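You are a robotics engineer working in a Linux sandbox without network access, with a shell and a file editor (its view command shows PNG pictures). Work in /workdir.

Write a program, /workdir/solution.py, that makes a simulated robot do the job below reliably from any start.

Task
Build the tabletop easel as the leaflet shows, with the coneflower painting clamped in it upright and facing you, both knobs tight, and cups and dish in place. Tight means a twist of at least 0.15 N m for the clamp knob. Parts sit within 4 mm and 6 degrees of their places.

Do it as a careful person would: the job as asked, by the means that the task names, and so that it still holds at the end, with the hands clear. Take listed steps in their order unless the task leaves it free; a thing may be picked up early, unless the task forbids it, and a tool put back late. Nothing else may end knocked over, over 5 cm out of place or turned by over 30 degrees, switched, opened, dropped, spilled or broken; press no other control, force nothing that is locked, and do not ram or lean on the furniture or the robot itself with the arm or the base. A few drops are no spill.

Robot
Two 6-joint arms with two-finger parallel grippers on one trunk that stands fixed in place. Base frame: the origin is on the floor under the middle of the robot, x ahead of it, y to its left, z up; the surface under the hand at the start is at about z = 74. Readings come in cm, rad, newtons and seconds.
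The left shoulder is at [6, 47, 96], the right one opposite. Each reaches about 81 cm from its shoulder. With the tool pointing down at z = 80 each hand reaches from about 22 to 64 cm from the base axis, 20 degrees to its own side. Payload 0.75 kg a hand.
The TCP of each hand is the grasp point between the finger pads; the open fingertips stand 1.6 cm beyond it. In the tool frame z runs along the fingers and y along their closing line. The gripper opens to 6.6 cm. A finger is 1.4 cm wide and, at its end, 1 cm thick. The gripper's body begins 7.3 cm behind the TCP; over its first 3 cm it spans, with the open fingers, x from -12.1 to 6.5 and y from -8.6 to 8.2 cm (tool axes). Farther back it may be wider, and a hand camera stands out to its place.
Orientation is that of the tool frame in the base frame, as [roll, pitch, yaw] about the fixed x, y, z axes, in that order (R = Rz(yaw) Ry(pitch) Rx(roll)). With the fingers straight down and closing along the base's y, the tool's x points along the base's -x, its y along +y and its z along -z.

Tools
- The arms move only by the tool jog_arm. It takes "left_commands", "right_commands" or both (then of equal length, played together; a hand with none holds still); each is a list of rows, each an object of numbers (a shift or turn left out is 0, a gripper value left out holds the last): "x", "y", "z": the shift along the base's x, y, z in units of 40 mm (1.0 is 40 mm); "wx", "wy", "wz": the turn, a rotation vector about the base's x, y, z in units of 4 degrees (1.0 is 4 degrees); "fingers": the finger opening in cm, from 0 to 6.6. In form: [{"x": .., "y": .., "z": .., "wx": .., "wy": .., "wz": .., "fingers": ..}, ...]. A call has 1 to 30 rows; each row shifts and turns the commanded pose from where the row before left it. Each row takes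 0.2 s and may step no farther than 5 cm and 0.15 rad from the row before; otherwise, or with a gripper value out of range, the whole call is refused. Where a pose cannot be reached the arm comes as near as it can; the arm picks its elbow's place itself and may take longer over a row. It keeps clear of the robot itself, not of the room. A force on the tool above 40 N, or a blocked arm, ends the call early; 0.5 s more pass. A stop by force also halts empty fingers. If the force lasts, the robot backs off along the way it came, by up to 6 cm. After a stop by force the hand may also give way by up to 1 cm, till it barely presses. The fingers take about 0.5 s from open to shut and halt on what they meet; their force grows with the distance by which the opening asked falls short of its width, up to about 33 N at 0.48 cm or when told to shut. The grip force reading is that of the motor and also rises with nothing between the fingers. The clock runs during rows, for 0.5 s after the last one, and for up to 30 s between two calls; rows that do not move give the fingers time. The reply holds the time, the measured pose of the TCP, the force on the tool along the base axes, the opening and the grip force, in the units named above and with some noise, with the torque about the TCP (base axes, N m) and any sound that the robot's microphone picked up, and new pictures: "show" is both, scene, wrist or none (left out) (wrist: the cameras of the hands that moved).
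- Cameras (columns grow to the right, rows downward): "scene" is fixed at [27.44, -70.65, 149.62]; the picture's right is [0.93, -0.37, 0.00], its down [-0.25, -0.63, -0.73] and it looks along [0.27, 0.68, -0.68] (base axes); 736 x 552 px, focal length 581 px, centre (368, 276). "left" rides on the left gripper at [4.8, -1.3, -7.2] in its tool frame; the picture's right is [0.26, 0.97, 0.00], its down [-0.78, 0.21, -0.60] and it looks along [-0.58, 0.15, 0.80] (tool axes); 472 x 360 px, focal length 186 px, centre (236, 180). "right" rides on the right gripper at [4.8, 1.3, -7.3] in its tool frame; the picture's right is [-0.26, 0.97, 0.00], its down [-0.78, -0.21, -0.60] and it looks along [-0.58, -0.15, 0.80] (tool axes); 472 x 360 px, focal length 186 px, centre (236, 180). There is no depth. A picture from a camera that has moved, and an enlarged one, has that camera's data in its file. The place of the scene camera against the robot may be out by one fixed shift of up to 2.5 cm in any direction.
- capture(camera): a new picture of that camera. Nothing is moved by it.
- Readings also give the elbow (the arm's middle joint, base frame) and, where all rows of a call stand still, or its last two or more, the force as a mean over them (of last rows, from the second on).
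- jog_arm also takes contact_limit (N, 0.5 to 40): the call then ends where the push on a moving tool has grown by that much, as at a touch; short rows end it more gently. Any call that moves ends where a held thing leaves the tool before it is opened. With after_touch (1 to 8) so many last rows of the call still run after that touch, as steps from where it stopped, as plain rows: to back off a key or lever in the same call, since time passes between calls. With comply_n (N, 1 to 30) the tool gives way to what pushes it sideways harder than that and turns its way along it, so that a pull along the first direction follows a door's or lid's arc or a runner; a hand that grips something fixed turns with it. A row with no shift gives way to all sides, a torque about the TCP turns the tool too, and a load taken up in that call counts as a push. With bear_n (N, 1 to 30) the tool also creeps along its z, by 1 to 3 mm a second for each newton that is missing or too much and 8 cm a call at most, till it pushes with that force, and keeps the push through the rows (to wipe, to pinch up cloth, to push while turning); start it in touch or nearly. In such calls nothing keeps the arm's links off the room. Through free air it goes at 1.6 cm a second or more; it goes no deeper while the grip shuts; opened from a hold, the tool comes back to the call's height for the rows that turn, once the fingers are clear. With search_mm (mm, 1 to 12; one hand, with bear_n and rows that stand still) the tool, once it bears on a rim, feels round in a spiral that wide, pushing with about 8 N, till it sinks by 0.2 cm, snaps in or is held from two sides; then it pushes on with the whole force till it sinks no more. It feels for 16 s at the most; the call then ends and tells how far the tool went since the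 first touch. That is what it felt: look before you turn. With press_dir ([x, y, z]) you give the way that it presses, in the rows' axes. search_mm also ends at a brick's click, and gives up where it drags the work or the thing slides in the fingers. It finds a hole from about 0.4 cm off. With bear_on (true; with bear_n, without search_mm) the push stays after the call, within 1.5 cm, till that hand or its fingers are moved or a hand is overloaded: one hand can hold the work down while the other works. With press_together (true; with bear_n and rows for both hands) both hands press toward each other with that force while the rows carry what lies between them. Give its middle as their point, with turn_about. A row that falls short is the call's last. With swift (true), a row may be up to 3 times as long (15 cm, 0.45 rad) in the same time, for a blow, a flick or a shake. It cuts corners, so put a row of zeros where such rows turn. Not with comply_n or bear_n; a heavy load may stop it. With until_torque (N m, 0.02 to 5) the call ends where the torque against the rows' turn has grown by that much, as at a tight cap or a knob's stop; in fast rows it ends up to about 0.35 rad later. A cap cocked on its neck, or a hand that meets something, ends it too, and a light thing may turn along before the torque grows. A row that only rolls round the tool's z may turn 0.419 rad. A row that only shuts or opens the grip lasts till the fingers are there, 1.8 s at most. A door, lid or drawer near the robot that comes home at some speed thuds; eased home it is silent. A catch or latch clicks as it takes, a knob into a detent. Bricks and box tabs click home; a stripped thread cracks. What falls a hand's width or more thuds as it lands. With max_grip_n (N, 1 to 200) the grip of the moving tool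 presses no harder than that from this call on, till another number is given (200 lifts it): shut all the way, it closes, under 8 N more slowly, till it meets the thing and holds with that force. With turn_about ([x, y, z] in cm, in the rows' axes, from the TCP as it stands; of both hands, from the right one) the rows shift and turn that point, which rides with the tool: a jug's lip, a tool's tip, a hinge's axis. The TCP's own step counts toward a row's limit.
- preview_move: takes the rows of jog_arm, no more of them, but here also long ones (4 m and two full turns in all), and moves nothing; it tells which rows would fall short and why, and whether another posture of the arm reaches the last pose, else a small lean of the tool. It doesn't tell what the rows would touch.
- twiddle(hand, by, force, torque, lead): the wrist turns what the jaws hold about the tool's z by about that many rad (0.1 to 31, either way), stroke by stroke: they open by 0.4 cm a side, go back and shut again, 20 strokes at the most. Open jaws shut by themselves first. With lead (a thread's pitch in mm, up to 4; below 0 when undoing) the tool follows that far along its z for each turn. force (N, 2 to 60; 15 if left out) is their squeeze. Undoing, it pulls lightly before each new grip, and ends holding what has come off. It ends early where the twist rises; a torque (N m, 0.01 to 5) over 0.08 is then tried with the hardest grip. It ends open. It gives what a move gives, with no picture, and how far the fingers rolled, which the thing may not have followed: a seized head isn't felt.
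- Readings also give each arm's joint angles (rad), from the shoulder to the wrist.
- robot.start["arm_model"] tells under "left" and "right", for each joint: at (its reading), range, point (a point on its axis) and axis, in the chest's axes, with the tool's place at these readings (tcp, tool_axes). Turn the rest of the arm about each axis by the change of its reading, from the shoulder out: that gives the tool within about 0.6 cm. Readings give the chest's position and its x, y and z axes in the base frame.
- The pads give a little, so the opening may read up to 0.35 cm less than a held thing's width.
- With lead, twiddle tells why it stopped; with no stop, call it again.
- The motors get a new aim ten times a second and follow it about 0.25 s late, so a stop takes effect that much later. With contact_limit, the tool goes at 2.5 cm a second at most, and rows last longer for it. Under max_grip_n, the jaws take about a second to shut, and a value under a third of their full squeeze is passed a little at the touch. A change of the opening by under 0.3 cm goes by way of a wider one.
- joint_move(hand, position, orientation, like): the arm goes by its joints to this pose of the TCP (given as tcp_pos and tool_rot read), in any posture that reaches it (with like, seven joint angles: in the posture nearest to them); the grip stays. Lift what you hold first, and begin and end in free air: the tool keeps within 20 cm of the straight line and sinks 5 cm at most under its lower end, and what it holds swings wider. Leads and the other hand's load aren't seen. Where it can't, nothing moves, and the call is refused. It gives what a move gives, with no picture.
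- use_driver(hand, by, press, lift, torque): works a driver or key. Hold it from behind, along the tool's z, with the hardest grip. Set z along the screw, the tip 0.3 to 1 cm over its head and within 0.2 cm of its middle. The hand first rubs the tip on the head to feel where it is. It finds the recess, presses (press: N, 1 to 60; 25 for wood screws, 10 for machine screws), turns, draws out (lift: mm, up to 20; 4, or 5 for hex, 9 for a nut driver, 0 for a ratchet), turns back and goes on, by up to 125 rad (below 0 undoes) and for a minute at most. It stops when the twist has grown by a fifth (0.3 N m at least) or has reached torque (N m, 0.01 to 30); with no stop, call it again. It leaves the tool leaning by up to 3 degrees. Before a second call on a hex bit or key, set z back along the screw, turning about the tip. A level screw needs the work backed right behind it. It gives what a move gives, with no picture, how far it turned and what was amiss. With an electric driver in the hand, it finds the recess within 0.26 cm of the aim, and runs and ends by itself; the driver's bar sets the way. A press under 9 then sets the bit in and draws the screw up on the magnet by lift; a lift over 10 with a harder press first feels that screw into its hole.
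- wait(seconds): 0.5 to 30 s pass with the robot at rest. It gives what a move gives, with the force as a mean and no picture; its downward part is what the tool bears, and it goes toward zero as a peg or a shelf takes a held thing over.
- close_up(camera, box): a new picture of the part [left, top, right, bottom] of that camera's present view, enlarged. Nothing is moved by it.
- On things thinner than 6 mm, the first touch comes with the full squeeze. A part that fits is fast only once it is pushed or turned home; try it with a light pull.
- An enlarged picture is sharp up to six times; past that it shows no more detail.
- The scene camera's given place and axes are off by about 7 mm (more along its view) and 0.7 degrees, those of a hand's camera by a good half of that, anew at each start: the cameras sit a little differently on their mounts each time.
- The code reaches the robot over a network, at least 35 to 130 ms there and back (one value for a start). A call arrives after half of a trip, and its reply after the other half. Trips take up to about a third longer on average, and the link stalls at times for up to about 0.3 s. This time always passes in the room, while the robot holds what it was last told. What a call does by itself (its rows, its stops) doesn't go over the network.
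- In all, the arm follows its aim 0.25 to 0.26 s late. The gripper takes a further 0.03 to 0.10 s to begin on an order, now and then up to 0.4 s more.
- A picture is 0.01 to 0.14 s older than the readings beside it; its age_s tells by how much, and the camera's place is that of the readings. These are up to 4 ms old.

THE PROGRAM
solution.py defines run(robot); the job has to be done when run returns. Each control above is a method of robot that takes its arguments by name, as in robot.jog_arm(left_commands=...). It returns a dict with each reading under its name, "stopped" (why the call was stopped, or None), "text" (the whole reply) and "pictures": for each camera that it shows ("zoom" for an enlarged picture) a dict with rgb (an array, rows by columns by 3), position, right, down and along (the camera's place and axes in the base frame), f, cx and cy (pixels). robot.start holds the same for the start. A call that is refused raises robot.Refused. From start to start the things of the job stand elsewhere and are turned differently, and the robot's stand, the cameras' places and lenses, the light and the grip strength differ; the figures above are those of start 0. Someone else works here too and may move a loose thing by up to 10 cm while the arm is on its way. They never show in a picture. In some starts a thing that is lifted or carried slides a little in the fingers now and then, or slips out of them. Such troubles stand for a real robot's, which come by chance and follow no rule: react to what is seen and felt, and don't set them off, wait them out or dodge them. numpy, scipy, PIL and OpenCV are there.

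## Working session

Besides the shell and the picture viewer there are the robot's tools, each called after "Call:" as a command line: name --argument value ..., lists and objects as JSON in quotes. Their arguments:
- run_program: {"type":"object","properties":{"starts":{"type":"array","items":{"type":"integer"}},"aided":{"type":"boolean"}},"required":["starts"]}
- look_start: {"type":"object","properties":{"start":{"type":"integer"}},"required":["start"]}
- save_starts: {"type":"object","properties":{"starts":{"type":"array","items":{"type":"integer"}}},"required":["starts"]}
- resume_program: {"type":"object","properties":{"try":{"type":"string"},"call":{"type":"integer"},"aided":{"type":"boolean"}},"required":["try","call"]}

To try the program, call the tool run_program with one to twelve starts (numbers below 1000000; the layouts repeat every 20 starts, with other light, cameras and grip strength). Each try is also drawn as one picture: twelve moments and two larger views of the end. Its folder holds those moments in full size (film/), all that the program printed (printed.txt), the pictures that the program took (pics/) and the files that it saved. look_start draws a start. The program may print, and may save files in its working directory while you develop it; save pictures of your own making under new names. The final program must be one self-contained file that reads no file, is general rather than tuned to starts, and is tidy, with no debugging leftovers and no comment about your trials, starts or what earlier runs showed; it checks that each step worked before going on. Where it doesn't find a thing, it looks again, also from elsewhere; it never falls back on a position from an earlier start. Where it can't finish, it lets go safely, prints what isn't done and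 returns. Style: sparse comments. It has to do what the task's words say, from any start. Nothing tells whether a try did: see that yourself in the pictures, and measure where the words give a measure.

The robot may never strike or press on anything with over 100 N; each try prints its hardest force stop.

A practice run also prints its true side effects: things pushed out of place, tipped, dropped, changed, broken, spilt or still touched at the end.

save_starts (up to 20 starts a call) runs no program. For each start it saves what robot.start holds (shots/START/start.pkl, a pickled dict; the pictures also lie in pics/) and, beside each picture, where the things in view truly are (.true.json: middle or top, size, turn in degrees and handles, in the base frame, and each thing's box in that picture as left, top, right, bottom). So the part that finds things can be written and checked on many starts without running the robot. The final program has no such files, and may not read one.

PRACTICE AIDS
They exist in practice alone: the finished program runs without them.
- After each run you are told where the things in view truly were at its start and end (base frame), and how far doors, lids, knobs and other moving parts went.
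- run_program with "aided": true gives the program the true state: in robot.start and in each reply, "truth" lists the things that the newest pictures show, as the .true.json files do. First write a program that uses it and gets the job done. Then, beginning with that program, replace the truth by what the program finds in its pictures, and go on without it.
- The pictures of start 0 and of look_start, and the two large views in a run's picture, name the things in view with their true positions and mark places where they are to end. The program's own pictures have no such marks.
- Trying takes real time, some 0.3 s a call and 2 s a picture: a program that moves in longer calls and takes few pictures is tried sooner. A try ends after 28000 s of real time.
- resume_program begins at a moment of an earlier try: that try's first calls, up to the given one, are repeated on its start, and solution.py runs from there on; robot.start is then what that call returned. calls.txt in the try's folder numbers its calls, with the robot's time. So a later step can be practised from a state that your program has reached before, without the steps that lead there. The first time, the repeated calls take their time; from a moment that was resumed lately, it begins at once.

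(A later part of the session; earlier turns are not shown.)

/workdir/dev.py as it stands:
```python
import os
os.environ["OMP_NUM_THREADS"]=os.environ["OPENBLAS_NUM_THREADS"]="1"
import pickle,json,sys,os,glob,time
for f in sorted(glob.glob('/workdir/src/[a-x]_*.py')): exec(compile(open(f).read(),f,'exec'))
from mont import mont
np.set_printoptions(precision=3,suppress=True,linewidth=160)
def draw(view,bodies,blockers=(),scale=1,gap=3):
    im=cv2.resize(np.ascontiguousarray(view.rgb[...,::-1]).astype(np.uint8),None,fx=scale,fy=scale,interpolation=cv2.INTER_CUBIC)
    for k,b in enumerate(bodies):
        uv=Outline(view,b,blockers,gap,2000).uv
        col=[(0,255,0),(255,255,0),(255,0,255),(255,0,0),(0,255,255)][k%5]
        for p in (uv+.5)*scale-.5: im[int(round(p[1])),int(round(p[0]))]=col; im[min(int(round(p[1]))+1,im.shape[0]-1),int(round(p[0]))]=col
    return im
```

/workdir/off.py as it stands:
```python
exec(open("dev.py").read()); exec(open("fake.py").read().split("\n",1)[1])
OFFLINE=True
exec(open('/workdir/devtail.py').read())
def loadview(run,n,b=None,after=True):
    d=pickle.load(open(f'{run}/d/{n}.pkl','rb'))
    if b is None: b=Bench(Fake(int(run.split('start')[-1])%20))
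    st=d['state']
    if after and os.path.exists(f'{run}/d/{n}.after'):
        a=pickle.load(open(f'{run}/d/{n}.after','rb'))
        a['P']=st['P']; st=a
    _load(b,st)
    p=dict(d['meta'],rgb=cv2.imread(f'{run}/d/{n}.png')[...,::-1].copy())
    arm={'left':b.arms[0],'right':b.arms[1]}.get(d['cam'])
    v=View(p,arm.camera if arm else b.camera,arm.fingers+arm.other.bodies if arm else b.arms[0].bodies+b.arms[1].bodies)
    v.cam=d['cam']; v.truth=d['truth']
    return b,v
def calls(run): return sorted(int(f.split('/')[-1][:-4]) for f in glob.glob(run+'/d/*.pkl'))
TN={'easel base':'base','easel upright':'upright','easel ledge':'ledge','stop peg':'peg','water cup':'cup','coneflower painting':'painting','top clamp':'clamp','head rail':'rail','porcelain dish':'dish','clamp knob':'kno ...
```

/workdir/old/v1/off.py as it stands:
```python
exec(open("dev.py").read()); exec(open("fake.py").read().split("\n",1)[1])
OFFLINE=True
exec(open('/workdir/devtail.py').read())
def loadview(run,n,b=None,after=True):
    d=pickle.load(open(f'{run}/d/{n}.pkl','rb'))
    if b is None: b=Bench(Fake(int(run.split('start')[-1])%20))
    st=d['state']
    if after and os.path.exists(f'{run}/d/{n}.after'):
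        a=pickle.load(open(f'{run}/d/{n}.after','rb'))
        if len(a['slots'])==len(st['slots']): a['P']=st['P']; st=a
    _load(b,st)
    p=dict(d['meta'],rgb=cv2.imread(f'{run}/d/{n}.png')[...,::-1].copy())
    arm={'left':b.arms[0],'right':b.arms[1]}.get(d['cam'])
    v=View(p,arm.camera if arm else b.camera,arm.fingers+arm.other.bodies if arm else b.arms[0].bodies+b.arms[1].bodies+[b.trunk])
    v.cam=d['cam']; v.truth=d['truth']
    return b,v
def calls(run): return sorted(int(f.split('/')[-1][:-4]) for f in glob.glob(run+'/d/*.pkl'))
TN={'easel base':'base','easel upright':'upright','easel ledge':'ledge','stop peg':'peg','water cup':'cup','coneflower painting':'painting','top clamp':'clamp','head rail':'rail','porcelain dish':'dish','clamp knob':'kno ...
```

```bash
cd /workdir; sed -n 421,831p src/g_handling.py
```

```text
        starts = {arm: cost.min(1) for arm, (cost, _) in picks.items()}
        ends = {arm: self.deliveries(arm, part, firsts, place)[0].min(1) for arm in starts}
        options = [(np.inf if aside else np.min(starts[arm] + ends[arm]), arm, np.argmin(starts[arm] + ends[arm]), None)
                   for arm in starts]
        if min(options, key=first)[0] > 9:
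            if firsts is not holds:
                ends = {arm: self.deliveries(arm, part, holds, place)[0].min(1) for arm in self.arms}
            if part.name in OFF_CENTRE and not aside:
                options += self.handovers(part, firsts, starts, ends, False)
            if min(options, key=first)[0] > 16 and part.name != 'painting':
                options += [(cost + 12 * staged, *rest) for cost, *rest in self.stagings(part, firsts, starts, ends, aside)]
            if min(options, key=first)[0] > 25 and not aside:
                options += self.handovers(part, firsts, starts, ends, True)
        log('PLAN',part.name,[('%.1f'%o[0],o[1].name[0],type(o[3]).__name__) for o in sorted(options,key=first)[:3]]) #DEV
        cost, arm, k, then = min(options, key=first)
        if cost == np.inf:
            raise Mishap('no way was found to bring the %s to its place' % part.name)
        j = picks[arm][0][k].argmin()
        return arm, firsts.G[k, j], firsts.width[k], picks[arm][1][k, j], then


# ---------------------------------------------------------------- picking, handing over and putting in

class Hands(Planner):
    def fetch(self, part, place, aside=False):
        """Gets the part into a hand that can put it in its place and returns that arm; or just sets it aside."""
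        staged = 0
        for _ in range(10):
            if part.held and part.name == 'painting' and overlap(part) < 0.6:
                self.deepen(self.holder(part), part)
            arm, G, width, q, then = self.plan(part, place, aside, staged)
            log('   hold',arm.name,apply(G,PAD),'z',G[:3,2],'y',G[:3,1],'q',q) #DEV
            if not part.held:
                self.pick(arm, part, G, width, q)
            elif then is None:
                return arm
            elif isinstance(then, Spot):
                self.set_down(arm, part, then)
                staged += 1
                if aside:
                    return None
            else:
                self.hand_over(arm, part, *then)
        raise Mishap('the %s could not be taken hold of' % part.name)

    def views(self, arms, points):
        """Enlarged views of the points from the scene's camera and these arms', if they show any of them."""
        return [self.snap(arm, points) for arm in arms + [None] if self.shows(arm, points, self.parts) > 0.1]

    def look_at(self, arms, part):
        """Sharpens the pose of a part that a hand is near."""
        views = self.views(arms, part.corners)
        self.unsettle(part, 0.1)
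        if not self.fit(views, [part], 0.55):
            raise Mishap('the %s is not where it was' % part.name)

    def square(self, part, T):
        """Of the part's poses that look alike, takes the one that is turned like T."""
        local = inv(T) @ part.T
        if part.name in ROUND + TWOFOLD + ('upright',):
            self.belief.reframe(part, turn(Z, -heading(local) if part.name in ROUND else 180 * (local[0, 0] < 0)))

    def identify(self, arm, part):
        """Makes sure from close by how the part lies, or finds where it has gone. True if it is as was thought."""
        wide, T = self.snap(arm), part.T
        self.orient(wide, [part])
        views = self.views([arm], part.corners + RANDOM.normal(size=part.corners.shape) * 0.4)
        part.found = False
        if not (self.adopt(part, [(T, 1)], views) and self.borne_out(views, part) > 0.7):
            part.found = False
            self.seek([part], views + [wide], T)
        if not part.found:
            raise Mishap('the %s has gone' % part.name)
        self.square(part, T)
        return norm(part.centre - apply(T, part.shape.centre)) < 0.6 and apart(T, part.T)[1] < 10

    def inspect(self, part):
        """Has the nearer hand's camera look at a part."""
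        arm = min(self.arms, key=lambda arm: (arm.held is not None, -arm.side * part.centre[1]))
        self.park(arm.other)
        way = unit(part.centre - arm.shoulder.T[:3, 3]) - 0.6 * Z
        self.travel(arm, self.vantage(arm, part.corners, 17 + part.shape.radius, way, 45), OPEN)
        self.identify(arm, part)

    def take_stock(self, lost=()):
        """Surveys the table, and looks from close by for parts that are no longer found."""
        known = self.parts + list(lost)
        self.survey()
        for part in known:
            if not part.found:
                with contextlib.suppress(Mishap):
                    self.inspect(part)

    def gauge_easel(self):
        """Measures anew where the easel stands, for it slides easily; False if it can't be made out."""
        standing = [p for p in self.parts if p.placed]
        points = np.vstack([p.corners for p in standing])
        views = [self.snap(None, points)] + [self.snap(arm) for arm in self.arms if self.shows(arm, points, standing) > 0.3]
        before, results = self.belief.save(), []
        for cm in (0.15, 0.8, 3):
            self.unsettle(self.base, cm)
            share = fit(self.belief, views, [self.rests] + standing[::-1], self.blockers(), 0)[0]
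            results.append((share - 0.02 * cm, self.belief.save()))
            self.belief.restore(before)
            if share > 0.72:
                break
        share, best = max(results, key=first)
        if share > 0.5:
            self.belief.restore(best)
        log('   EASEL',*['%.2f'%r[0] for r in results],(inv(self.board.T)@self.base.T)[:2,3],'%.1f'%heading(inv(self.board.T)@self.base.T)) #DEV
        return share > 0.5

    def shove(self, part):
        options = (self.nudges if part.name == 'painting' else self.pushes)(part)
        cost, arm, track, gap, q, goal = min(options, key=first, default=[np.inf] * 6)
        if cost == np.inf:
            raise Mishap('the %s can be neither gripped nor pushed' % part.name)
        log('SHOVE',part.name,'%.1f'%cost,arm.name,'%.1f'%gap,apply(inv(self.board.T),[part.centre,apply(goal,part.shape.centre)]).ravel()) #DEV
        self.park(arm.other)
        self.travel(arm, q, gap)
        T = part.T
        if self.identify(arm, part):
            track = pose((part.centre - apply(T, part.shape.centre)) * (1, 1, 0)) @ track
            if part.name == 'painting':
                arm.slide(shift(z=1.5) @ track[1], fingers=0)
                arm.settle(shift(z=0.5) @ track[1], 0.15, PAD)
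                arm.settle(shift(z=0.06) @ track[1], 0.07, PAD)
                log('   hover',(arm.T-track[1])[:3,3],arm.force) #DEV
                arm.send([{'fingers': float(opening)} for opening in np.r_[np.linspace(1, gap, int(2 * gap)), gap, gap - 1]])
                arm.draw_back(6)
            else:
                arm.slide(shift(z=1) @ track[1])
                arm.settle(track[1], 0.15, PAD)
                arm.slide(track[2], 0.5)
                arm.draw_back(5, pose(0.4 * unit((track[1] - track[2])[:3, 3]) + 0.5 * Z))
            part.local = goal
            self.identify(arm, part)
            log('   shoved to',apply(inv(self.board.T),part.centre),part.T[2,:3]) #DEV

    def scoop_up(self, arm, part, G):
        """Brings the lower finger under the lying painting; returns how far."""
        arm.slide(scoop(part.T, G[None], self.ground())[0][0, 0] @ shift(z=-2.6), 2)
        self.look_at([arm], part)
        (track,), (gap,), (under,) = scoop(part.T, G[None], self.ground())
        if not under:
            arm.draw_back()
            raise Mishap('there is no room under the painting')
        if gap == TILT_GAP:
            arm.touch_down(track[0])
            arm.slide(shift(z=-0.25) @ track[1], 0.4, pressing=True)
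            arm.slide(track[2], 0.8, pressing=True)
            arm.grip(0)
            arm.slide(track[3:6], 1.2, pressing=True)
            arm.grip(1.4)
            arm.slide(track[6], 0.6)
        else:
            arm.settle(shift(z=0.3) @ track[0], 0.13, PAD)
            arm.slide(shift(z=-0.1) @ track[:2], 0.5)
        return under

    def close_on(self, arm, part, G, width):
        under = self.scoop_up(arm, part, G) if lies_flat(part, part.T) else None
        if under is None:
            arm.slide(part.T @ G @ shift(z=-2.6), 2)
            self.look_at([arm], part)
            arm.settle(part.T @ G @ shift(z=-2.2), 0.2, PAD, arm.T[:3, 2])
            arm.slide(part.T @ G, 1)
            arm.settle(part.T @ G, 0.13, PAD, tries=3)
            log('   closing, off by',apply(inv(part.T@G)@arm.T,PAD)-PAD,arm.force) #DEV
        arm.grip(0)
        log('   gap %.2f for %.2f'%(arm.gap,width)) #DEV
        if not 0.3 * width - 0.05 < arm.gap < width + (0.35 if under is None else 0.7):
            arm.grip(width + WIDER)
            arm.draw_back()
            raise Mishap('the %s was not gripped' % part.name)
        self.belief.attach(part, arm.hand)
        expected = part.local @ G
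        centred = shift(y=-apply(expected, PAD)[1]) @ pose(PAD, swing(expected[:3, 1], Y)) @ pose(-PAD) @ part.local
        arm.held, arm.width, arm.other.held = part, arm.gap + 0.1, None
        part.local, part.level = centred if under is None else shift(z=1.5 - under) @ inv(G), False
        self.unsettle(part, 0.15 if under is None else 0.5)

    def let_go(self, arm, parent=None, back=5):
        if arm.held:
            self.belief.attach(arm.held, parent)
        arm.held = None
        arm.grip(arm.width + LOOSE)
        arm.draw_back(back)

    def pick(self, arm, part, G, width, q):
        def opening():
            _, (gap,), (under,) = scoop(part.T, G[None], self.ground()) if lies_flat(part, part.T) else (0, [width + WIDER], [1])
            return gap * (under > 0)

        gap = opening()
        self.park(arm.other)
        self.travel(arm, q, gap)
        if self.identify(arm, part) and opening() == gap:
            self.close_on(arm, part, G, width)
            arm.slide(shift(z=max(3, BOARD_Z + 2 - part.corners[:, 2].min())) @ arm.T, 1)
            self.check_hold(arm)

    def deepen(self, arm, part):
        """Stands the painting on its far edge and slides the fingers farther onto it."""
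        way = inv(part.local)[:3, 2]
        R = turn(Z, RANDOM.uniform(0, 360, 400))[:, :3, :3] @ swing(np.sign(way) * (np.abs(way) == np.abs(way).max()), -Z)
        places = apply(arm.T, PAD) + RANDOM.normal(size=(400, 3)) * (5, 5, 0)
        T, wobble = self.ground().rest(PATTERNS[part.name], places, R)
        room = self.room_of(part, T, [body for body in self.scenery(part) if body not in (self.board, self.table)])
        cost, q = arm.reach(shift(z=np.array((3, 0, -1.2))) @ (T @ inv(part.local))[:, None], 1, self.obstacles(arm), 1)
        cost += np.where((wobble < 0.1) & (room > 1.5), 0.3 * np.nan_to_num(norm((q[:, 0] - arm.q) * PACE, axis=1)), np.inf)
        if cost.min() < np.inf:
            self.travel(arm, q[cost.argmin(), 0])
            self.orient(self.snap(arm))
            self.check_hold(arm)
            T, lacking = T[cost.argmin()], 1.3 - overlap(part)
            arm.settle(shift(z=0.5) @ T @ inv(part.local), 0.25)
            self.carry(arm, shift(z=-0.7) @ T)
            arm.grip(0.9)
            self.carry(arm, shift(z=-lacking) @ T)
            arm.target = None
            arm.grip(0)
            part.local = inv(arm.T) @ shift(z=(T - part.T)[2, 3]) @ part.T
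            self.unsettle(part, 0.3)
            arm.slide(shift(z=3) @ arm.T, 1)
            self.check_hold(arm)
            log('   deepened to %.2f'%overlap(part),arm.gap) #DEV

    def seize(self, part, poses, holds):
        """Grips a part where it is, so that it can be led through the poses; returns the arm, or None if there is no way."""
        cost, arm, G, width, q = self.steering(part, poses, holds)
        if cost < np.inf:
            self.park(arm.other)
            self.travel(arm, q, width + WIDER)
            self.close_on(arm, part, G, width)
            return arm

    def check_hold(self, arm):
        if not self.gauge_hold(arm):
            raise Mishap('the %s is not in the hand as it should be' % arm.held.name)

    def gauge_hold(self, arm):
        """Finds how the part sits in the fingers; False if that is belied or turns out to be end for end."""
        part, local = arm.held, arm.held.local
        views = self.views(self.arms, apply(part.T, part.shape.P[::len(part.shape.P) // 60]))
        self.unsettle(part, 0.1)
        if self.fit(views, [part], 0.62):
            flipped = self.marks(views, part, FLIPS['upright'][0]) > max(self.marks(views, part), -5) + 15
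            log('   marks %.0f %.0f'%(self.marks(views,part),self.marks(views,part,FLIPS['upright'][0]))) if part.name=='upright' else 0 #DEV
            if flipped:
                self.belief.reframe(part, FLIPS['upright'][0])
            return not flipped
        if len(matches(views, part, self.blockers())) < 20:
            return True
        views += self.views([arm], apply(arm.T, PAD + RANDOM.uniform(-1, 1, (60, 3)) * (part.shape.radius + 1)))
        before, results = self.belief.save(), []
        for axis, degrees in [(Y, a) for a in (0, -20, 20, -45, 45, -75, 75)] + [(axis, a) for axis in (X, Z) for a in (-18, 18)]:
            part.local = turn(axis, degrees, PAD) @ local
            self.unsettle(part, 0.6)
            self.fit(views, [part], 0.3)
            results.append((self.borne_out(views, part), self.belief.save()))
            self.belief.restore(before)
        share, best = max(results, key=first)
        log('   rehold',*['%.2f'%r[0] for r in results]) #DEV
        if share > 0.58:
            self.belief.restore(best)
        return share > 0.58

    def hand_over(self, giver, part, G, width, q, r):
        taker = giver.other
        log('   to',apply(G,PAD),'z',G[:3,2],'y',G[:3,1]) #DEV
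        self.park(taker)
        self.travel(giver, q)
        self.check_hold(giver)
        self.travel(taker, r, width + WIDER)
        self.look_at([taker], part)
        self.close_on(taker, part, G, width)
        self.let_go(giver, back=6)
        self.park(giver)
        self.check_hold(taker)

    def carry(self, arm, poses, step=0.5, **limits):
        """Moves the held part through these poses, pressing on what is in its way."""
        arm.slide(poses @ inv(arm.held.local), step, pressing=True, **limits)

    def bring(self, arm, part, place):
        """Brings the part to the beginning of its way in."""
        holds = Holds(part.name, inv(part.local)[None], [arm.width], [0])
        cost, q = self.deliveries(arm, part, holds, place)
        self.belief.reframe(part, inv(holds.G[0, cost.argmin()] @ part.local))
        self.unsettle(part, 0.05)
        self.travel(arm, q[0, cost.argmin()])

    def set_down(self, arm, part, spot):
        self.bring(arm, part, spot)
        self.gauge_hold(arm)
        arm.settle(shift(z=0.6) @ spot.T @ inv(part.local), 0.25)
        self.carry(arm, shift(z=-0.3) @ spot.T)
        self.let_go(arm)
        self.identify(arm, part)

    def sight(self, part, place):
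        """Measures how the held part lies against its place."""
        views = []
        for mouth in place.mouths:
            ends = np.array([apply(part.T, mouth), apply(place.pose(place.depth), mouth)])
            views += self.views(self.arms, (ends[:, None] + box(*[(-1.4, 1.4)] * 3)).reshape(-1, 3))
        self.unsettle(part, 0.03)
        for body in place.sight:
            self.unsettle(body, 0.02)
        if not self.match_up(views, part, place):
            raise Mishap('the %s and its place do not look as they should' % part.name)
        log('   sight',len(views),'off',*[apply(inv(place.pose(place.depth))@part.T,m)-m for m in place.mouths],rotvec(inv(place.pose())@part.T)/DEG) #DEV

    def match_up(self, views, part, place):
        """Fits a part and its place to the views, if need be allowing for them having shifted."""
        before = self.belief.save()
        if self.fit(views, place.sight + [part], 0.55):
            match = np.concatenate([matches(views, body, self.blockers()) for body in place.sight])
            if len(match) < 60 or match.mean() > 0.58:
                return True
            log('   place share %.2f'%match.mean(),len(match)) #DEV
        self.belief.restore(before)
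        self.gauge_easel()
        if part.held:
            self.check_hold(self.holder(part))
        for body in {part, *place.sight}:
            self.unsettle(body, 0.25)
        return self.fit(views, place.sight + [part], 0.5)

    def short(self, part, place):
        """How far the part is from home."""
        return np.mean((apply(inv(place.pose()) @ part.T, place.mouths) - place.mouths)[:, 2])

    def engaged(self, part, place, within=0.45):
        """Whether the part is in its place or on the last of its way there."""
        local, middle = inv(place.pose()) @ part.T, place.mouths.mean(0)
        square = 1 if part.name in ROUND else abs(local[0, 0]) if part.name in TWOFOLD + ('upright',) else local[0, 0]
        return (norm((apply(local, middle) - middle)[:2]) < within and min(square, local[2, 2]) > np.cos(within / 2)
                and -0.6 < self.short(part, place) < place.depth + within - 0.4)

    def watch(self, arm, place):
        """Brings the arm's camera to where it sees a part meet its place."""
        points = apply(place.pose(place.depth), (place.mouths[:, None] + box((-1.5, 1.5), (-1.5, 1.5), (0.3,))).reshape(-1, 3))
        way = unit(points.mean(0) - arm.shoulder.T[:3, 3] + (0, 0, -10))
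        with contextlib.suppress(Mishap):
            self.travel(arm, self.vantage(arm, points, 19 + np.ptp(place.mouths[:, 1]) / 2, way, 50), OPEN)

    def line_up(self, arm, part, place, start):
        for lift, within in ((0.4, 0.15), (0.08, 0.07)):
            T = place.pose(place.depth + lift) @ start @ inv(part.local)
            arm.settle(T, within, apply(part.local, place.mouths.mean(0)), part.T[:3, 2] * (lift > 0.2))
            self.sight(part, place)

    def enter(self, arm, part, place):
        tracks = place.pose(place.depth) @ place.entries @ inv(part.local)
        cost = sum(np.minimum(arm.reach(tracks, arm.width, self.obstacles(arm), least)[0], 9) for least in (-2, -0.6, -0.1, 0.4))
        entry = place.entries[np.argmin(cost + RANDOM.uniform(0, 1.5, len(tracks)))]
        self.line_up(arm, part, place, entry[0])
        self.carry(arm, place.pose(place.depth) @ entry[1:])
        if place.pose()[2, 2] < 0.5:
            self.unsettle(self.base, 0.2)
            self.sight(part, place)
        log('   entered to %.2f'%(place.depth-self.short(part,place)),(inv(place.pose())@part.T)[:2,3],arm.force) #DEV
        return place.depth - self.short(part, place) > min(-0.5 * entry[-1, 2, 3], 0.45 * place.depth)

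    def press_home(self, arm, part, place):
        """Slides the part home by stages, rocking it where it sticks."""
        enough = 0.15
        for _ in range(8 + int(place.depth)):
            short = self.short(part, place)
            out = max(short - (1.3 if short > place.depth - 1.5 else 3), -0.5)
            self.carry(arm, place.pose(out), 0.5 if out < 1 else 1)
            left = self.short(part, place)
            log('   push to %.2f: %.2f'%(out,left),(inv(place.pose())@part.T)[:2,3],arm.force) #DEV
            if left < enough:
                return
            if left > max(out, 0) + 0.7 or short - left < 0.1:
                self.carry(arm, place.pose(left))
                with contextlib.suppress(Mishap):
                    self.check_hold(arm)
                    self.sight(part, place)
                left = self.short(part, place)
                if left < enough:
                    return
                rocking = turn(np.array((X, Y, -X, -Y)), 2, place.mouths.mean(0))
                self.carry(arm, place.pose(left - 0.6) @ np.concatenate([rocking, [EYE]]))
                enough = min(enough + 0.08 * (left < 0.6), 0.35)
        raise Mishap('the %s sticks' % part.name)

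    def put_in(self, arm, part, place):
        for _ in range(8):
            if self.enter(arm, part, place):
                return
            self.carry(arm, place.pose(place.depth + 0.7))
            arm.target = None
        raise Mishap('the %s does not go in' % part.name)

    def back_out(self, arm, part, place):
        """Frees the hand of the easel after a mishap: a part that is well in stays there, any other is drawn out."""
        if self.short(part, place) > place.depth - 1.3:
            arm.draw_back(0, pose(place.pose()[:3, 2] * (place.depth + 1.5 - self.short(part, place))))
        if self.short(part, place) < place.depth - 0.2:
            self.let_go(arm, self.base)

    def release(self, arm, part, place):
        self.let_go(arm, self.base)
        self.unsettle(part, 0.15)
        if not self.match_up(self.views(self.arms, part.corners), part, place):
            raise Mishap('the %s did not stay in its place' % part.name)
        log('   REST',part.name,offset(inv(place.pose())@part.T)*(1,1,1,57,57,57)) #DEV
```

```bash
cd /workdir; cat t20.py; cat lg2.sh; W=170 ./lg2.sh 031_start1006 0 140 | cut -c1-170 | head -120
```

```text
exec(open("off.py").read())
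def ck(run,tag='seen',cls=None):
    s=pickle.load(open(f'runs/{run}/ck_{tag}.pkl','rb')); b=(cls or Builder)(Fake(int(run.split('start')[1])%20)); _load(b,s); return b
_log=log
def log(*a): pass
def why(b,p,pl):
    h=all_holds(p.name)
    return ' '.join('%s pick %d goal %d'%(a.name,np.isfinite(b.approaches(a,p,h)[0].min(1)).sum(),np.isfinite(b.deliveries(a,p,h,pl)[0].min(1)).sum()) for a in b.arms)
def virtual(b):
    def pick(arm,p,G,w,q): arm.held=p; arm.width=w; p.parent=arm.hand; p.local=inv(G); print(arm.name[0],end='')
    def down(arm,p,s): arm.held=None; p.parent=None; p.local=s.T; print('_'+p.name[:3],end=' ')
    def over(arm,p,G,w,*a): arm.held=None; print('>',end=''); pick(arm.other,p,G,w,0)
    def shove(p):
        o=min((b.nudges if p.name=="painting" else b.pushes)(p),key=first,default=[np.inf])
        if o[0]==np.inf: raise Mishap('no push for '+p.name)
        print('[push %s %.0f %s]'%(p.name,o[0],(o[-1]-p.T)[:2,3].round(0)),end=''); p.local=o[-1]
    b.pick,b.set_down,b.hand_over,b.shove,b.inspect=pick,down,over,shove,lambda p:0; b.gauge_easel=lambda:True; b.deepen=lambda a,p:0; b.take_stock=lambda *a:0
def play(b):
    t=time.time(); virtual(b); b.base.local=b.board.T@shift(-5.65,0,0); b.base.placed=True
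    try: b.make_room()
    except Mishap as e: print('\n  FAIL room',e)
    for name,side in ORDER:
        pl=b.place(name,side); p=b.choose(name,pl); print(' ',name[:3],end=':')
        try: b.free(p); b.fetch(p,pl)
        except Mishap as e: print('\n  FAIL',name,side,p.centre.round(1),'up',p.T[2,:3].round(2),why(b,p,pl),e)
        p.parent=None; p.local=pl.pose(); p.placed=True; b.arms[0].held=b.arms[1].held=None
    print(' %.0fs'%(time.time()-t))
if __name__=='__main__':
    for run in sys.argv[1:]:
        b=ck(run); print('==',run,b.board.T[:2,3],[p.name for p in b.kit if not p.found]); play(b)
#!/bin/bash
# lg2.sh RUNDIR from to [pattern]: condensed log between call numbers
awk -v a=${2:-0} -v b=${3:-99999} '$1+0>=a && $1+0<=b' /workdir/runs/$1/log.txt | grep -v '|   fit .*[0-9] *[0-9.]*s$\|CHECKPOINT\||     [a-z]* [0-9]\|^  \|^Trace\|^$\|^During' | grep "${4:-.}" | sed 's/  */ /g; s/np.float64//g' | cut -c1-${W:-140}
4 8| BOARD 0.60 [49.8 10.8] 0.55 [46.3 10.1] 0.54 [49.8 14.3] 0.55 [49.8 7.3]
42 121| ASIDE dish
42 121| PLAN dish [('9.4', 'l', 'Spot'), ('9.4', 'l', 'Spot'), ('9.6', 'l', 'Spot')]
42 121| hold left [0. 3.15 1.5 ] z [-0.71 0. -0.71] y [ 0. -1. -0.] q [-0.66 0.83 1.29 -0.86 0.45 1.17]
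53 150| closing, off by [ 0.05 -0.21 0.04] [ 12.7 -10.6 -6.2]
54 150| gap 0.20 for 0.30
57 153| PLAN dish [('7.1', 'l', 'Spot'), ('7.1', 'l', 'Spot'), ('7.9', 'l', 'Spot')]
57 153| hold left [0. 3.19 1.36] z [-0.71 -0. -0.7 ] y [ 0. -1. -0.] q [-0.71 1.03 0.97 -0.66 0.52 0.92]
67 168| ASIDE knob
67 168| PLAN knob [('11.4', 'l', 'Spot'), ('13.1', 'l', 'Spot'), ('35.8', 'l', 'Spot')]
67 168| hold left [ 0.21 -0. 1.26] z [-0.71 0. -0.71] y [-0. -1. 0.] q [-0.51 0.86 1.28 -0.55 0.25 0.66]
77 191| closing, off by [ 0.06 0.09 -0.04] [-17.2 9. 5.7]
78 193| gap 2.58 for 2.68
81 195| PLAN knob [('8.1', 'l', 'Spot'), ('9.5', 'l', 'Spot'), ('32.5', 'l', 'Spot')]
81 195| hold left [0.26 0.04 1.21] z [-0.71 -0. -0.7 ] y [ 0. -1. -0.] q [-0.53 1.09 0.88 -0.34 0.41 0.44]
92 213| ASIDE peg
92 213| PLAN peg [('13.2', 'r', 'Spot'), ('13.4', 'r', 'Spot'), ('13.6', 'r', 'Spot')]
92 213| hold right [0. 0.26 1. ] z [-0. -0.87 -0.5 ] y [ 1. -0. -0.] q [ 0.59 0.92 1.28 1.47 0.69 -1.99]
103 253| closing, off by [ 0.05 -0.12 0. ] [14. 10.7 -7.4]
104 254| gap 1.23 for 1.40
107 256| PLAN peg [('inf', 'r', 'NoneType')]
107 256| MISHAP no way was found to bring the peg to its place
116 272| EASEL 0.80 [-5.62 0.06] -0.2
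116 272| ASIDE peg
116 272| PLAN peg [('inf', 'r', 'NoneType')]
116 272| MISHAP no way was found to bring the peg to its place
123 278| EASEL 0.82 [-5.62 0.07] -0.1
123 278| ASIDE peg
123 278| PLAN peg [('inf', 'r', 'NoneType')]
123 278| MISHAP no way was found to bring the peg to its place
134 297| EASEL 0.79 [-5.63 0.08] -0.1
134 297| ASIDE peg
134 297| PLAN peg [('inf', 'r', 'NoneType')]
134 297| MISHAP no way was found to bring the peg to its place
```

```bash
cd /workdir; cat off.py; cat devtail.py; cat exp11.py; ls runs/031_start1006/d | sed -n 1,200p | tr '\n' ' ' | cut -c1-1500
```

```text
exec(open("dev.py").read()); exec(open("fake.py").read().split("\n",1)[1])
OFFLINE=True
exec(open('/workdir/devtail.py').read())
def loadview(run,n,b=None,after=True):
    d=pickle.load(open(f'{run}/d/{n}.pkl','rb'))
    if b is None: b=Bench(Fake(int(run.split('start')[-1])%20))
    st=d['state']
    if after and os.path.exists(f'{run}/d/{n}.after'):
        a=pickle.load(open(f'{run}/d/{n}.after','rb'))
        a['P']=st['P']; st=a
    _load(b,st)
    p=dict(d['meta'],rgb=cv2.imread(f'{run}/d/{n}.png')[...,::-1].copy())
    arm={'left':b.arms[0],'right':b.arms[1]}.get(d['cam'])
    v=View(p,arm.camera if arm else b.camera,arm.fingers+arm.other.bodies if arm else b.arms[0].bodies+b.arms[1].bodies)
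    v.cam=d['cam']; v.truth=d['truth']
    return b,v
def calls(run): return sorted(int(f.split('/')[-1][:-4]) for f in glob.glob(run+'/d/*.pkl'))
TN={'easel base':'base','easel upright':'upright','easel ledge':'ledge','stop peg':'peg','water cup':'cup','coneflower painting':'painting','top clamp':'clamp','head rail':'rail','porcelain dish':'dish','clamp knob':'knob','tabletop easel leaflet':'leaflet'}


# ======== dev tail
import pickle as _pk, time as _time, glob as _glob, os as _os
_LOG=sys.stdout if globals().get('OFFLINE') else open('log.txt','w',buffering=1); _CALLS=[0,0.0]; _BENCH=[None]; _PIC={}
_MOV=sys.stdout if globals().get('OFFLINE') else open('moves.txt','w',buffering=1)
np.set_printoptions(precision=2,suppress=True,linewidth=200)
LIMIT_=3600; WALL_=6000; MISH_=8; _T0=_time.time(); _MISH=[0]
class _Cap(BaseException): pass
def log(*a): _MISH[0]+=a[0]=='MISHAP'; print('%d %.0f|'%tuple(_CALLS),*a,file=_LOG)
def _state(b):
    allb=list(b.belief.slots)+[b.board]
    def ref(x): return None if x is None else allb.index(x)
    return dict(P=b.belief.P.copy(),
        bodies=[dict(name=x.name,local=x.local,parent=ref(x.parent),q=getattr(x,'q',None),trim=getattr(x,'trim',None),extra={k:v for k,v in vars(x).items() if isinstance(v,(int,float,str,bool,np.floating,np.bool_,np.integer)) and k!='name'}) for x in allb],
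        arms=[dict(aim=a.aim,home=a.home,gap=a.gap,held=ref(a.held),extra={k:v for k,v in vars(a).items() if k in('width','target','closing')}) for a in b.arms],call=_CALLS[0],
        extra={k:v for k,v in vars(b).items() if k in('done','stage')})
def _load(b,s):
    allb=list(b.belief.slots)+[b.board]
    for x,d in zip(allb,s['bodies']):
        x.local=d['local']; x.parent=None if d['parent'] is None else allb[d['parent']]; vars(x).update(d['extra'])
        if d['q'] is not None: x.q=d['q']; x.trim=d['trim']; x.move(np.zeros(12))
    if s['P'] is not None: b.belief.P=s['P'].copy()
    vars(b).update(s.get('extra',{}))
    for a,d in zip(b.arms,s['arms']):
        a.aim=d['aim']; a.home=d['home']; a.held=None if d['held'] is None else allb[d['held']]; vars(a).update(d['extra'])
        T=a.root@joint_frames(a.q)[6]; a.read({a.name+'_tcp_pos':T[:3,3],a.name+'_tool_rot':Rotation.from_matrix(T[:3,:3]).as_euler('xyz'),a.name+'_joint angles':np.insert(a.q*a.signs,2,0),a.name+'_finger_gap':d['gap'],a.name+'_force':[0,0,0],a.name+'_wrist_torque':[0,0,0],'time_s':0})
    return allb
TN={'easel base':'base','easel upright':'upright','easel ledge':'ledge','stop peg':'peg','water cup':'cup','coneflower painting':'painting','top clamp':'clamp','head rail':'rail','porcelain dish':'dish','clamp knob':'knob'}
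def versus(b,truth):
    tb=[t for t in truth if t['name']=='easel board']
    if not tb: return
    W=b.board.T@inv(shift(*tb[0]['centre'][:2],BOARD_Z)@turn(Z,tb[0]['yaw']+90))
    for p in b.kit:
        c=[(norm(apply(W,t['centre'])-p.centre),t) for t in truth if TN.get(t['name'])==p.name]
        if not p.found: log('VS',p.name,'MISSING')
        elif c: e,t=min(c,key=first); log('VS %-8s'%p.name,'err',p.centre-apply(W,t['centre']),'up',p.T[2,:3],'tilt',t['tilt'],'yaw %.0f %.0f'%(heading(p.T),t['yaw']+90),'BAD' if e>.35 else '')
def checkpoint(tag):
    _pk.dump(dict(_state(_BENCH[0]),pictures=_BENCH[0].robot.start['pictures']),open('ck_%s.pkl'%tag,'wb')); log('CHECKPOINT',tag,'cpu %.0f'%_time.process_time())
class _Robot:
    def __init__(s,r): s.r=r; s.start=r.start; s.Refused=r.Refused; s.truth=r.start.get('truth'); s.n=0; _os.makedirs('d',exist_ok=True)
    def __getattr__(s,name):
        def call(**k):
            if _CALLS[1]>LIMIT_ or _time.time()-_T0>WALL_ or _MISH[0]>MISH_: raise _Cap()
            o=getattr(s.r,name)(**k); _CALLS[0]+=1; _CALLS[1]=o.get('time_s',_CALLS[1]); s.last=o
            if 'left_joint angles' in o and _BENCH[0]:
                print(_CALLS[0],name,*[(a.name[0],(np.delete(o[a.name+'_joint angles'],2)*a.signs).round(2).tolist(),a.aim.round(2).tolist(),o[a.name+'_force'],o[a.name+'_finger_gap']) for a in _BENCH[0].arms if a.name+'_commands' in k],o['text'][:300].split('time_s')[0].replace('\n',' '),file=_MOV)
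            if o.get('truth'): s.truth=o['truth']
            if o.get('stopped'): log('STOP',o['stopped'][:200])
            t=o.get('text','')
            for w in ('sound','thud','click','crack'):
                if w in t: log('SOUND',[l for l in t.split('\n') if w in l][0][:150]); break
            for cam,p in (o.get('pictures') or {}).items():
                n=_CALLS[0]; p['call']=n; cv2.imwrite('d/%d.png'%n,np.asarray(p['rgb'])[...,::-1],[cv2.IMWRITE_PNG_COMPRESSION,1])
                st=_state(_BENCH[0]); st['P']=st['P']
                _pk.dump(dict(meta={a:b for a,b in p.items() if a!='rgb'},cam=k.get('camera',cam),state=st,truth=o.get('truth')),open('d/%d.pkl'%n,'wb'))
            return o
        return call
_vi=View.__init__
def _vinit(s,p,*a,**k): _vi(s,p,*a,**k); s.call=p.get('call',0)
View.__init__=_vinit
_fit=fit
def fit(belief,views,bodies,blockers,least=0.45):
    T0=[b.T for b in bodies]; t=_time.process_time(); r=_fit(belief,views,bodies,blockers,least); b=bodies[-1]
    log('  fit',[v.call for v in views],'+'.join(x.name for x in bodies) if len(bodies)<4 else 'many','%.2f n%d'%r,'moved %.2f %.1f'%apart(T0[-1],b.T),'' if r[0]>=least else 'REJECT','%.2fs'%(_time.process_time()-t))
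    if _BENCH[0] is not None and views and not globals().get('OFFLINE'):
        st=_state(_BENCH[0]); st['P']=None
        for v in views: _pk.dump(st,open('d/%d.after'%v.call,'wb'))
    return r
_bi=Bench.__init__
def _binit(s,r): _BENCH[0]=s; _bi(s,r)
Bench.__init__=_binit

def resumed(robot,ck,cls):
    s=_pk.load(open('/workdir/runs/'+ck+'.pkl','rb')); now=robot.start
    robot=_Robot(robot); st=_pk.load(open('/workdir/shots/%d/start.pkl'%(int(ck.split('start')[1].split('/')[0])%20),'rb'))
    robot.start=dict(st,pictures=s.get('pictures',st['pictures'])); b=cls(robot); _load(b,s); _CALLS[0]=s['call']
    if 'left_tcp_pos' in now:
        for a in b.arms: a.read(now)
    return b
def guarded(f):
    import traceback
    try: f()
    except _Cap: log('CAPPED'); print('CAPPED')
    except Exception: log(traceback.format_exc()); print('EXC',traceback.format_exc()[-300:])

_run=run
def run(robot): guarded(lambda:_run(_Robot(robot)))
10.after 10.pkl 10.png 100.after 100.pkl 100.png 101.after 101.pkl 101.png 106.after 106.pkl 106.png 107.after 107.pkl 107.png 112.after 112.pkl 112.png 113.after 113.pkl 113.png 114.after 114.pkl 114.png 115.after 115.pkl 115.png 116.after 116.pkl 116.png 119.after 119.pkl 119.png 120.after 120.pkl 120.png 121.after 121.pkl 121.png 122.after 122.pkl 122.png 123.after 123.pkl 123.png 126.after 126.pkl 126.png 127.after 127.pkl 127.png 128.after 128.pkl 128.png 129.after 129.pkl 129.png 13.after 13.pkl 13.png 131.after 131.pkl 131.png 132.after 132.pkl 132.png 133.after 133.pkl 133.png 134.after 134.pkl 134.png 138.after 138.pkl 138.png 139.after 139.pkl 139.png 140.after 140.pkl 140.png 141.after 141.pkl 141.png 142.after 142.pkl 142.png 145.after 145.pkl 145.png 146.after 146.pkl 146.png 147.after 147.pkl 147.png 148.after 148.pkl 148.png 149.after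 149.pkl 149.png 152.after 152.pkl 152.png 153.after 153.pkl 153.png 154.after 154.pkl 154.png 155.after 155.pkl 155.png 157.after 157.pkl 157.png 158.after 158.pkl 158.png 159.after 159.pkl 159.png 16.after 16.pkl 16.png 160.after 160.pkl 160.png 164.after 164.pkl 164.png 165.after 165.pkl 165.png 166.after 166.pkl 166.png 167.after 167.pkl 167.png 168.after 168.pkl 168.png 171.after 171.pkl 171.png 172.after 172.pkl 172.png 173.after 173.pkl 173.png 174.after 174.pkl 174.png 175.after 175.pkl 175.png 178.after 178.pkl 178.png 179.after 179.pkl 179.png 18.after 18.pkl 18.png 180.after 180.pkl 180.png 181.after 181.pkl 181.png 183.
```

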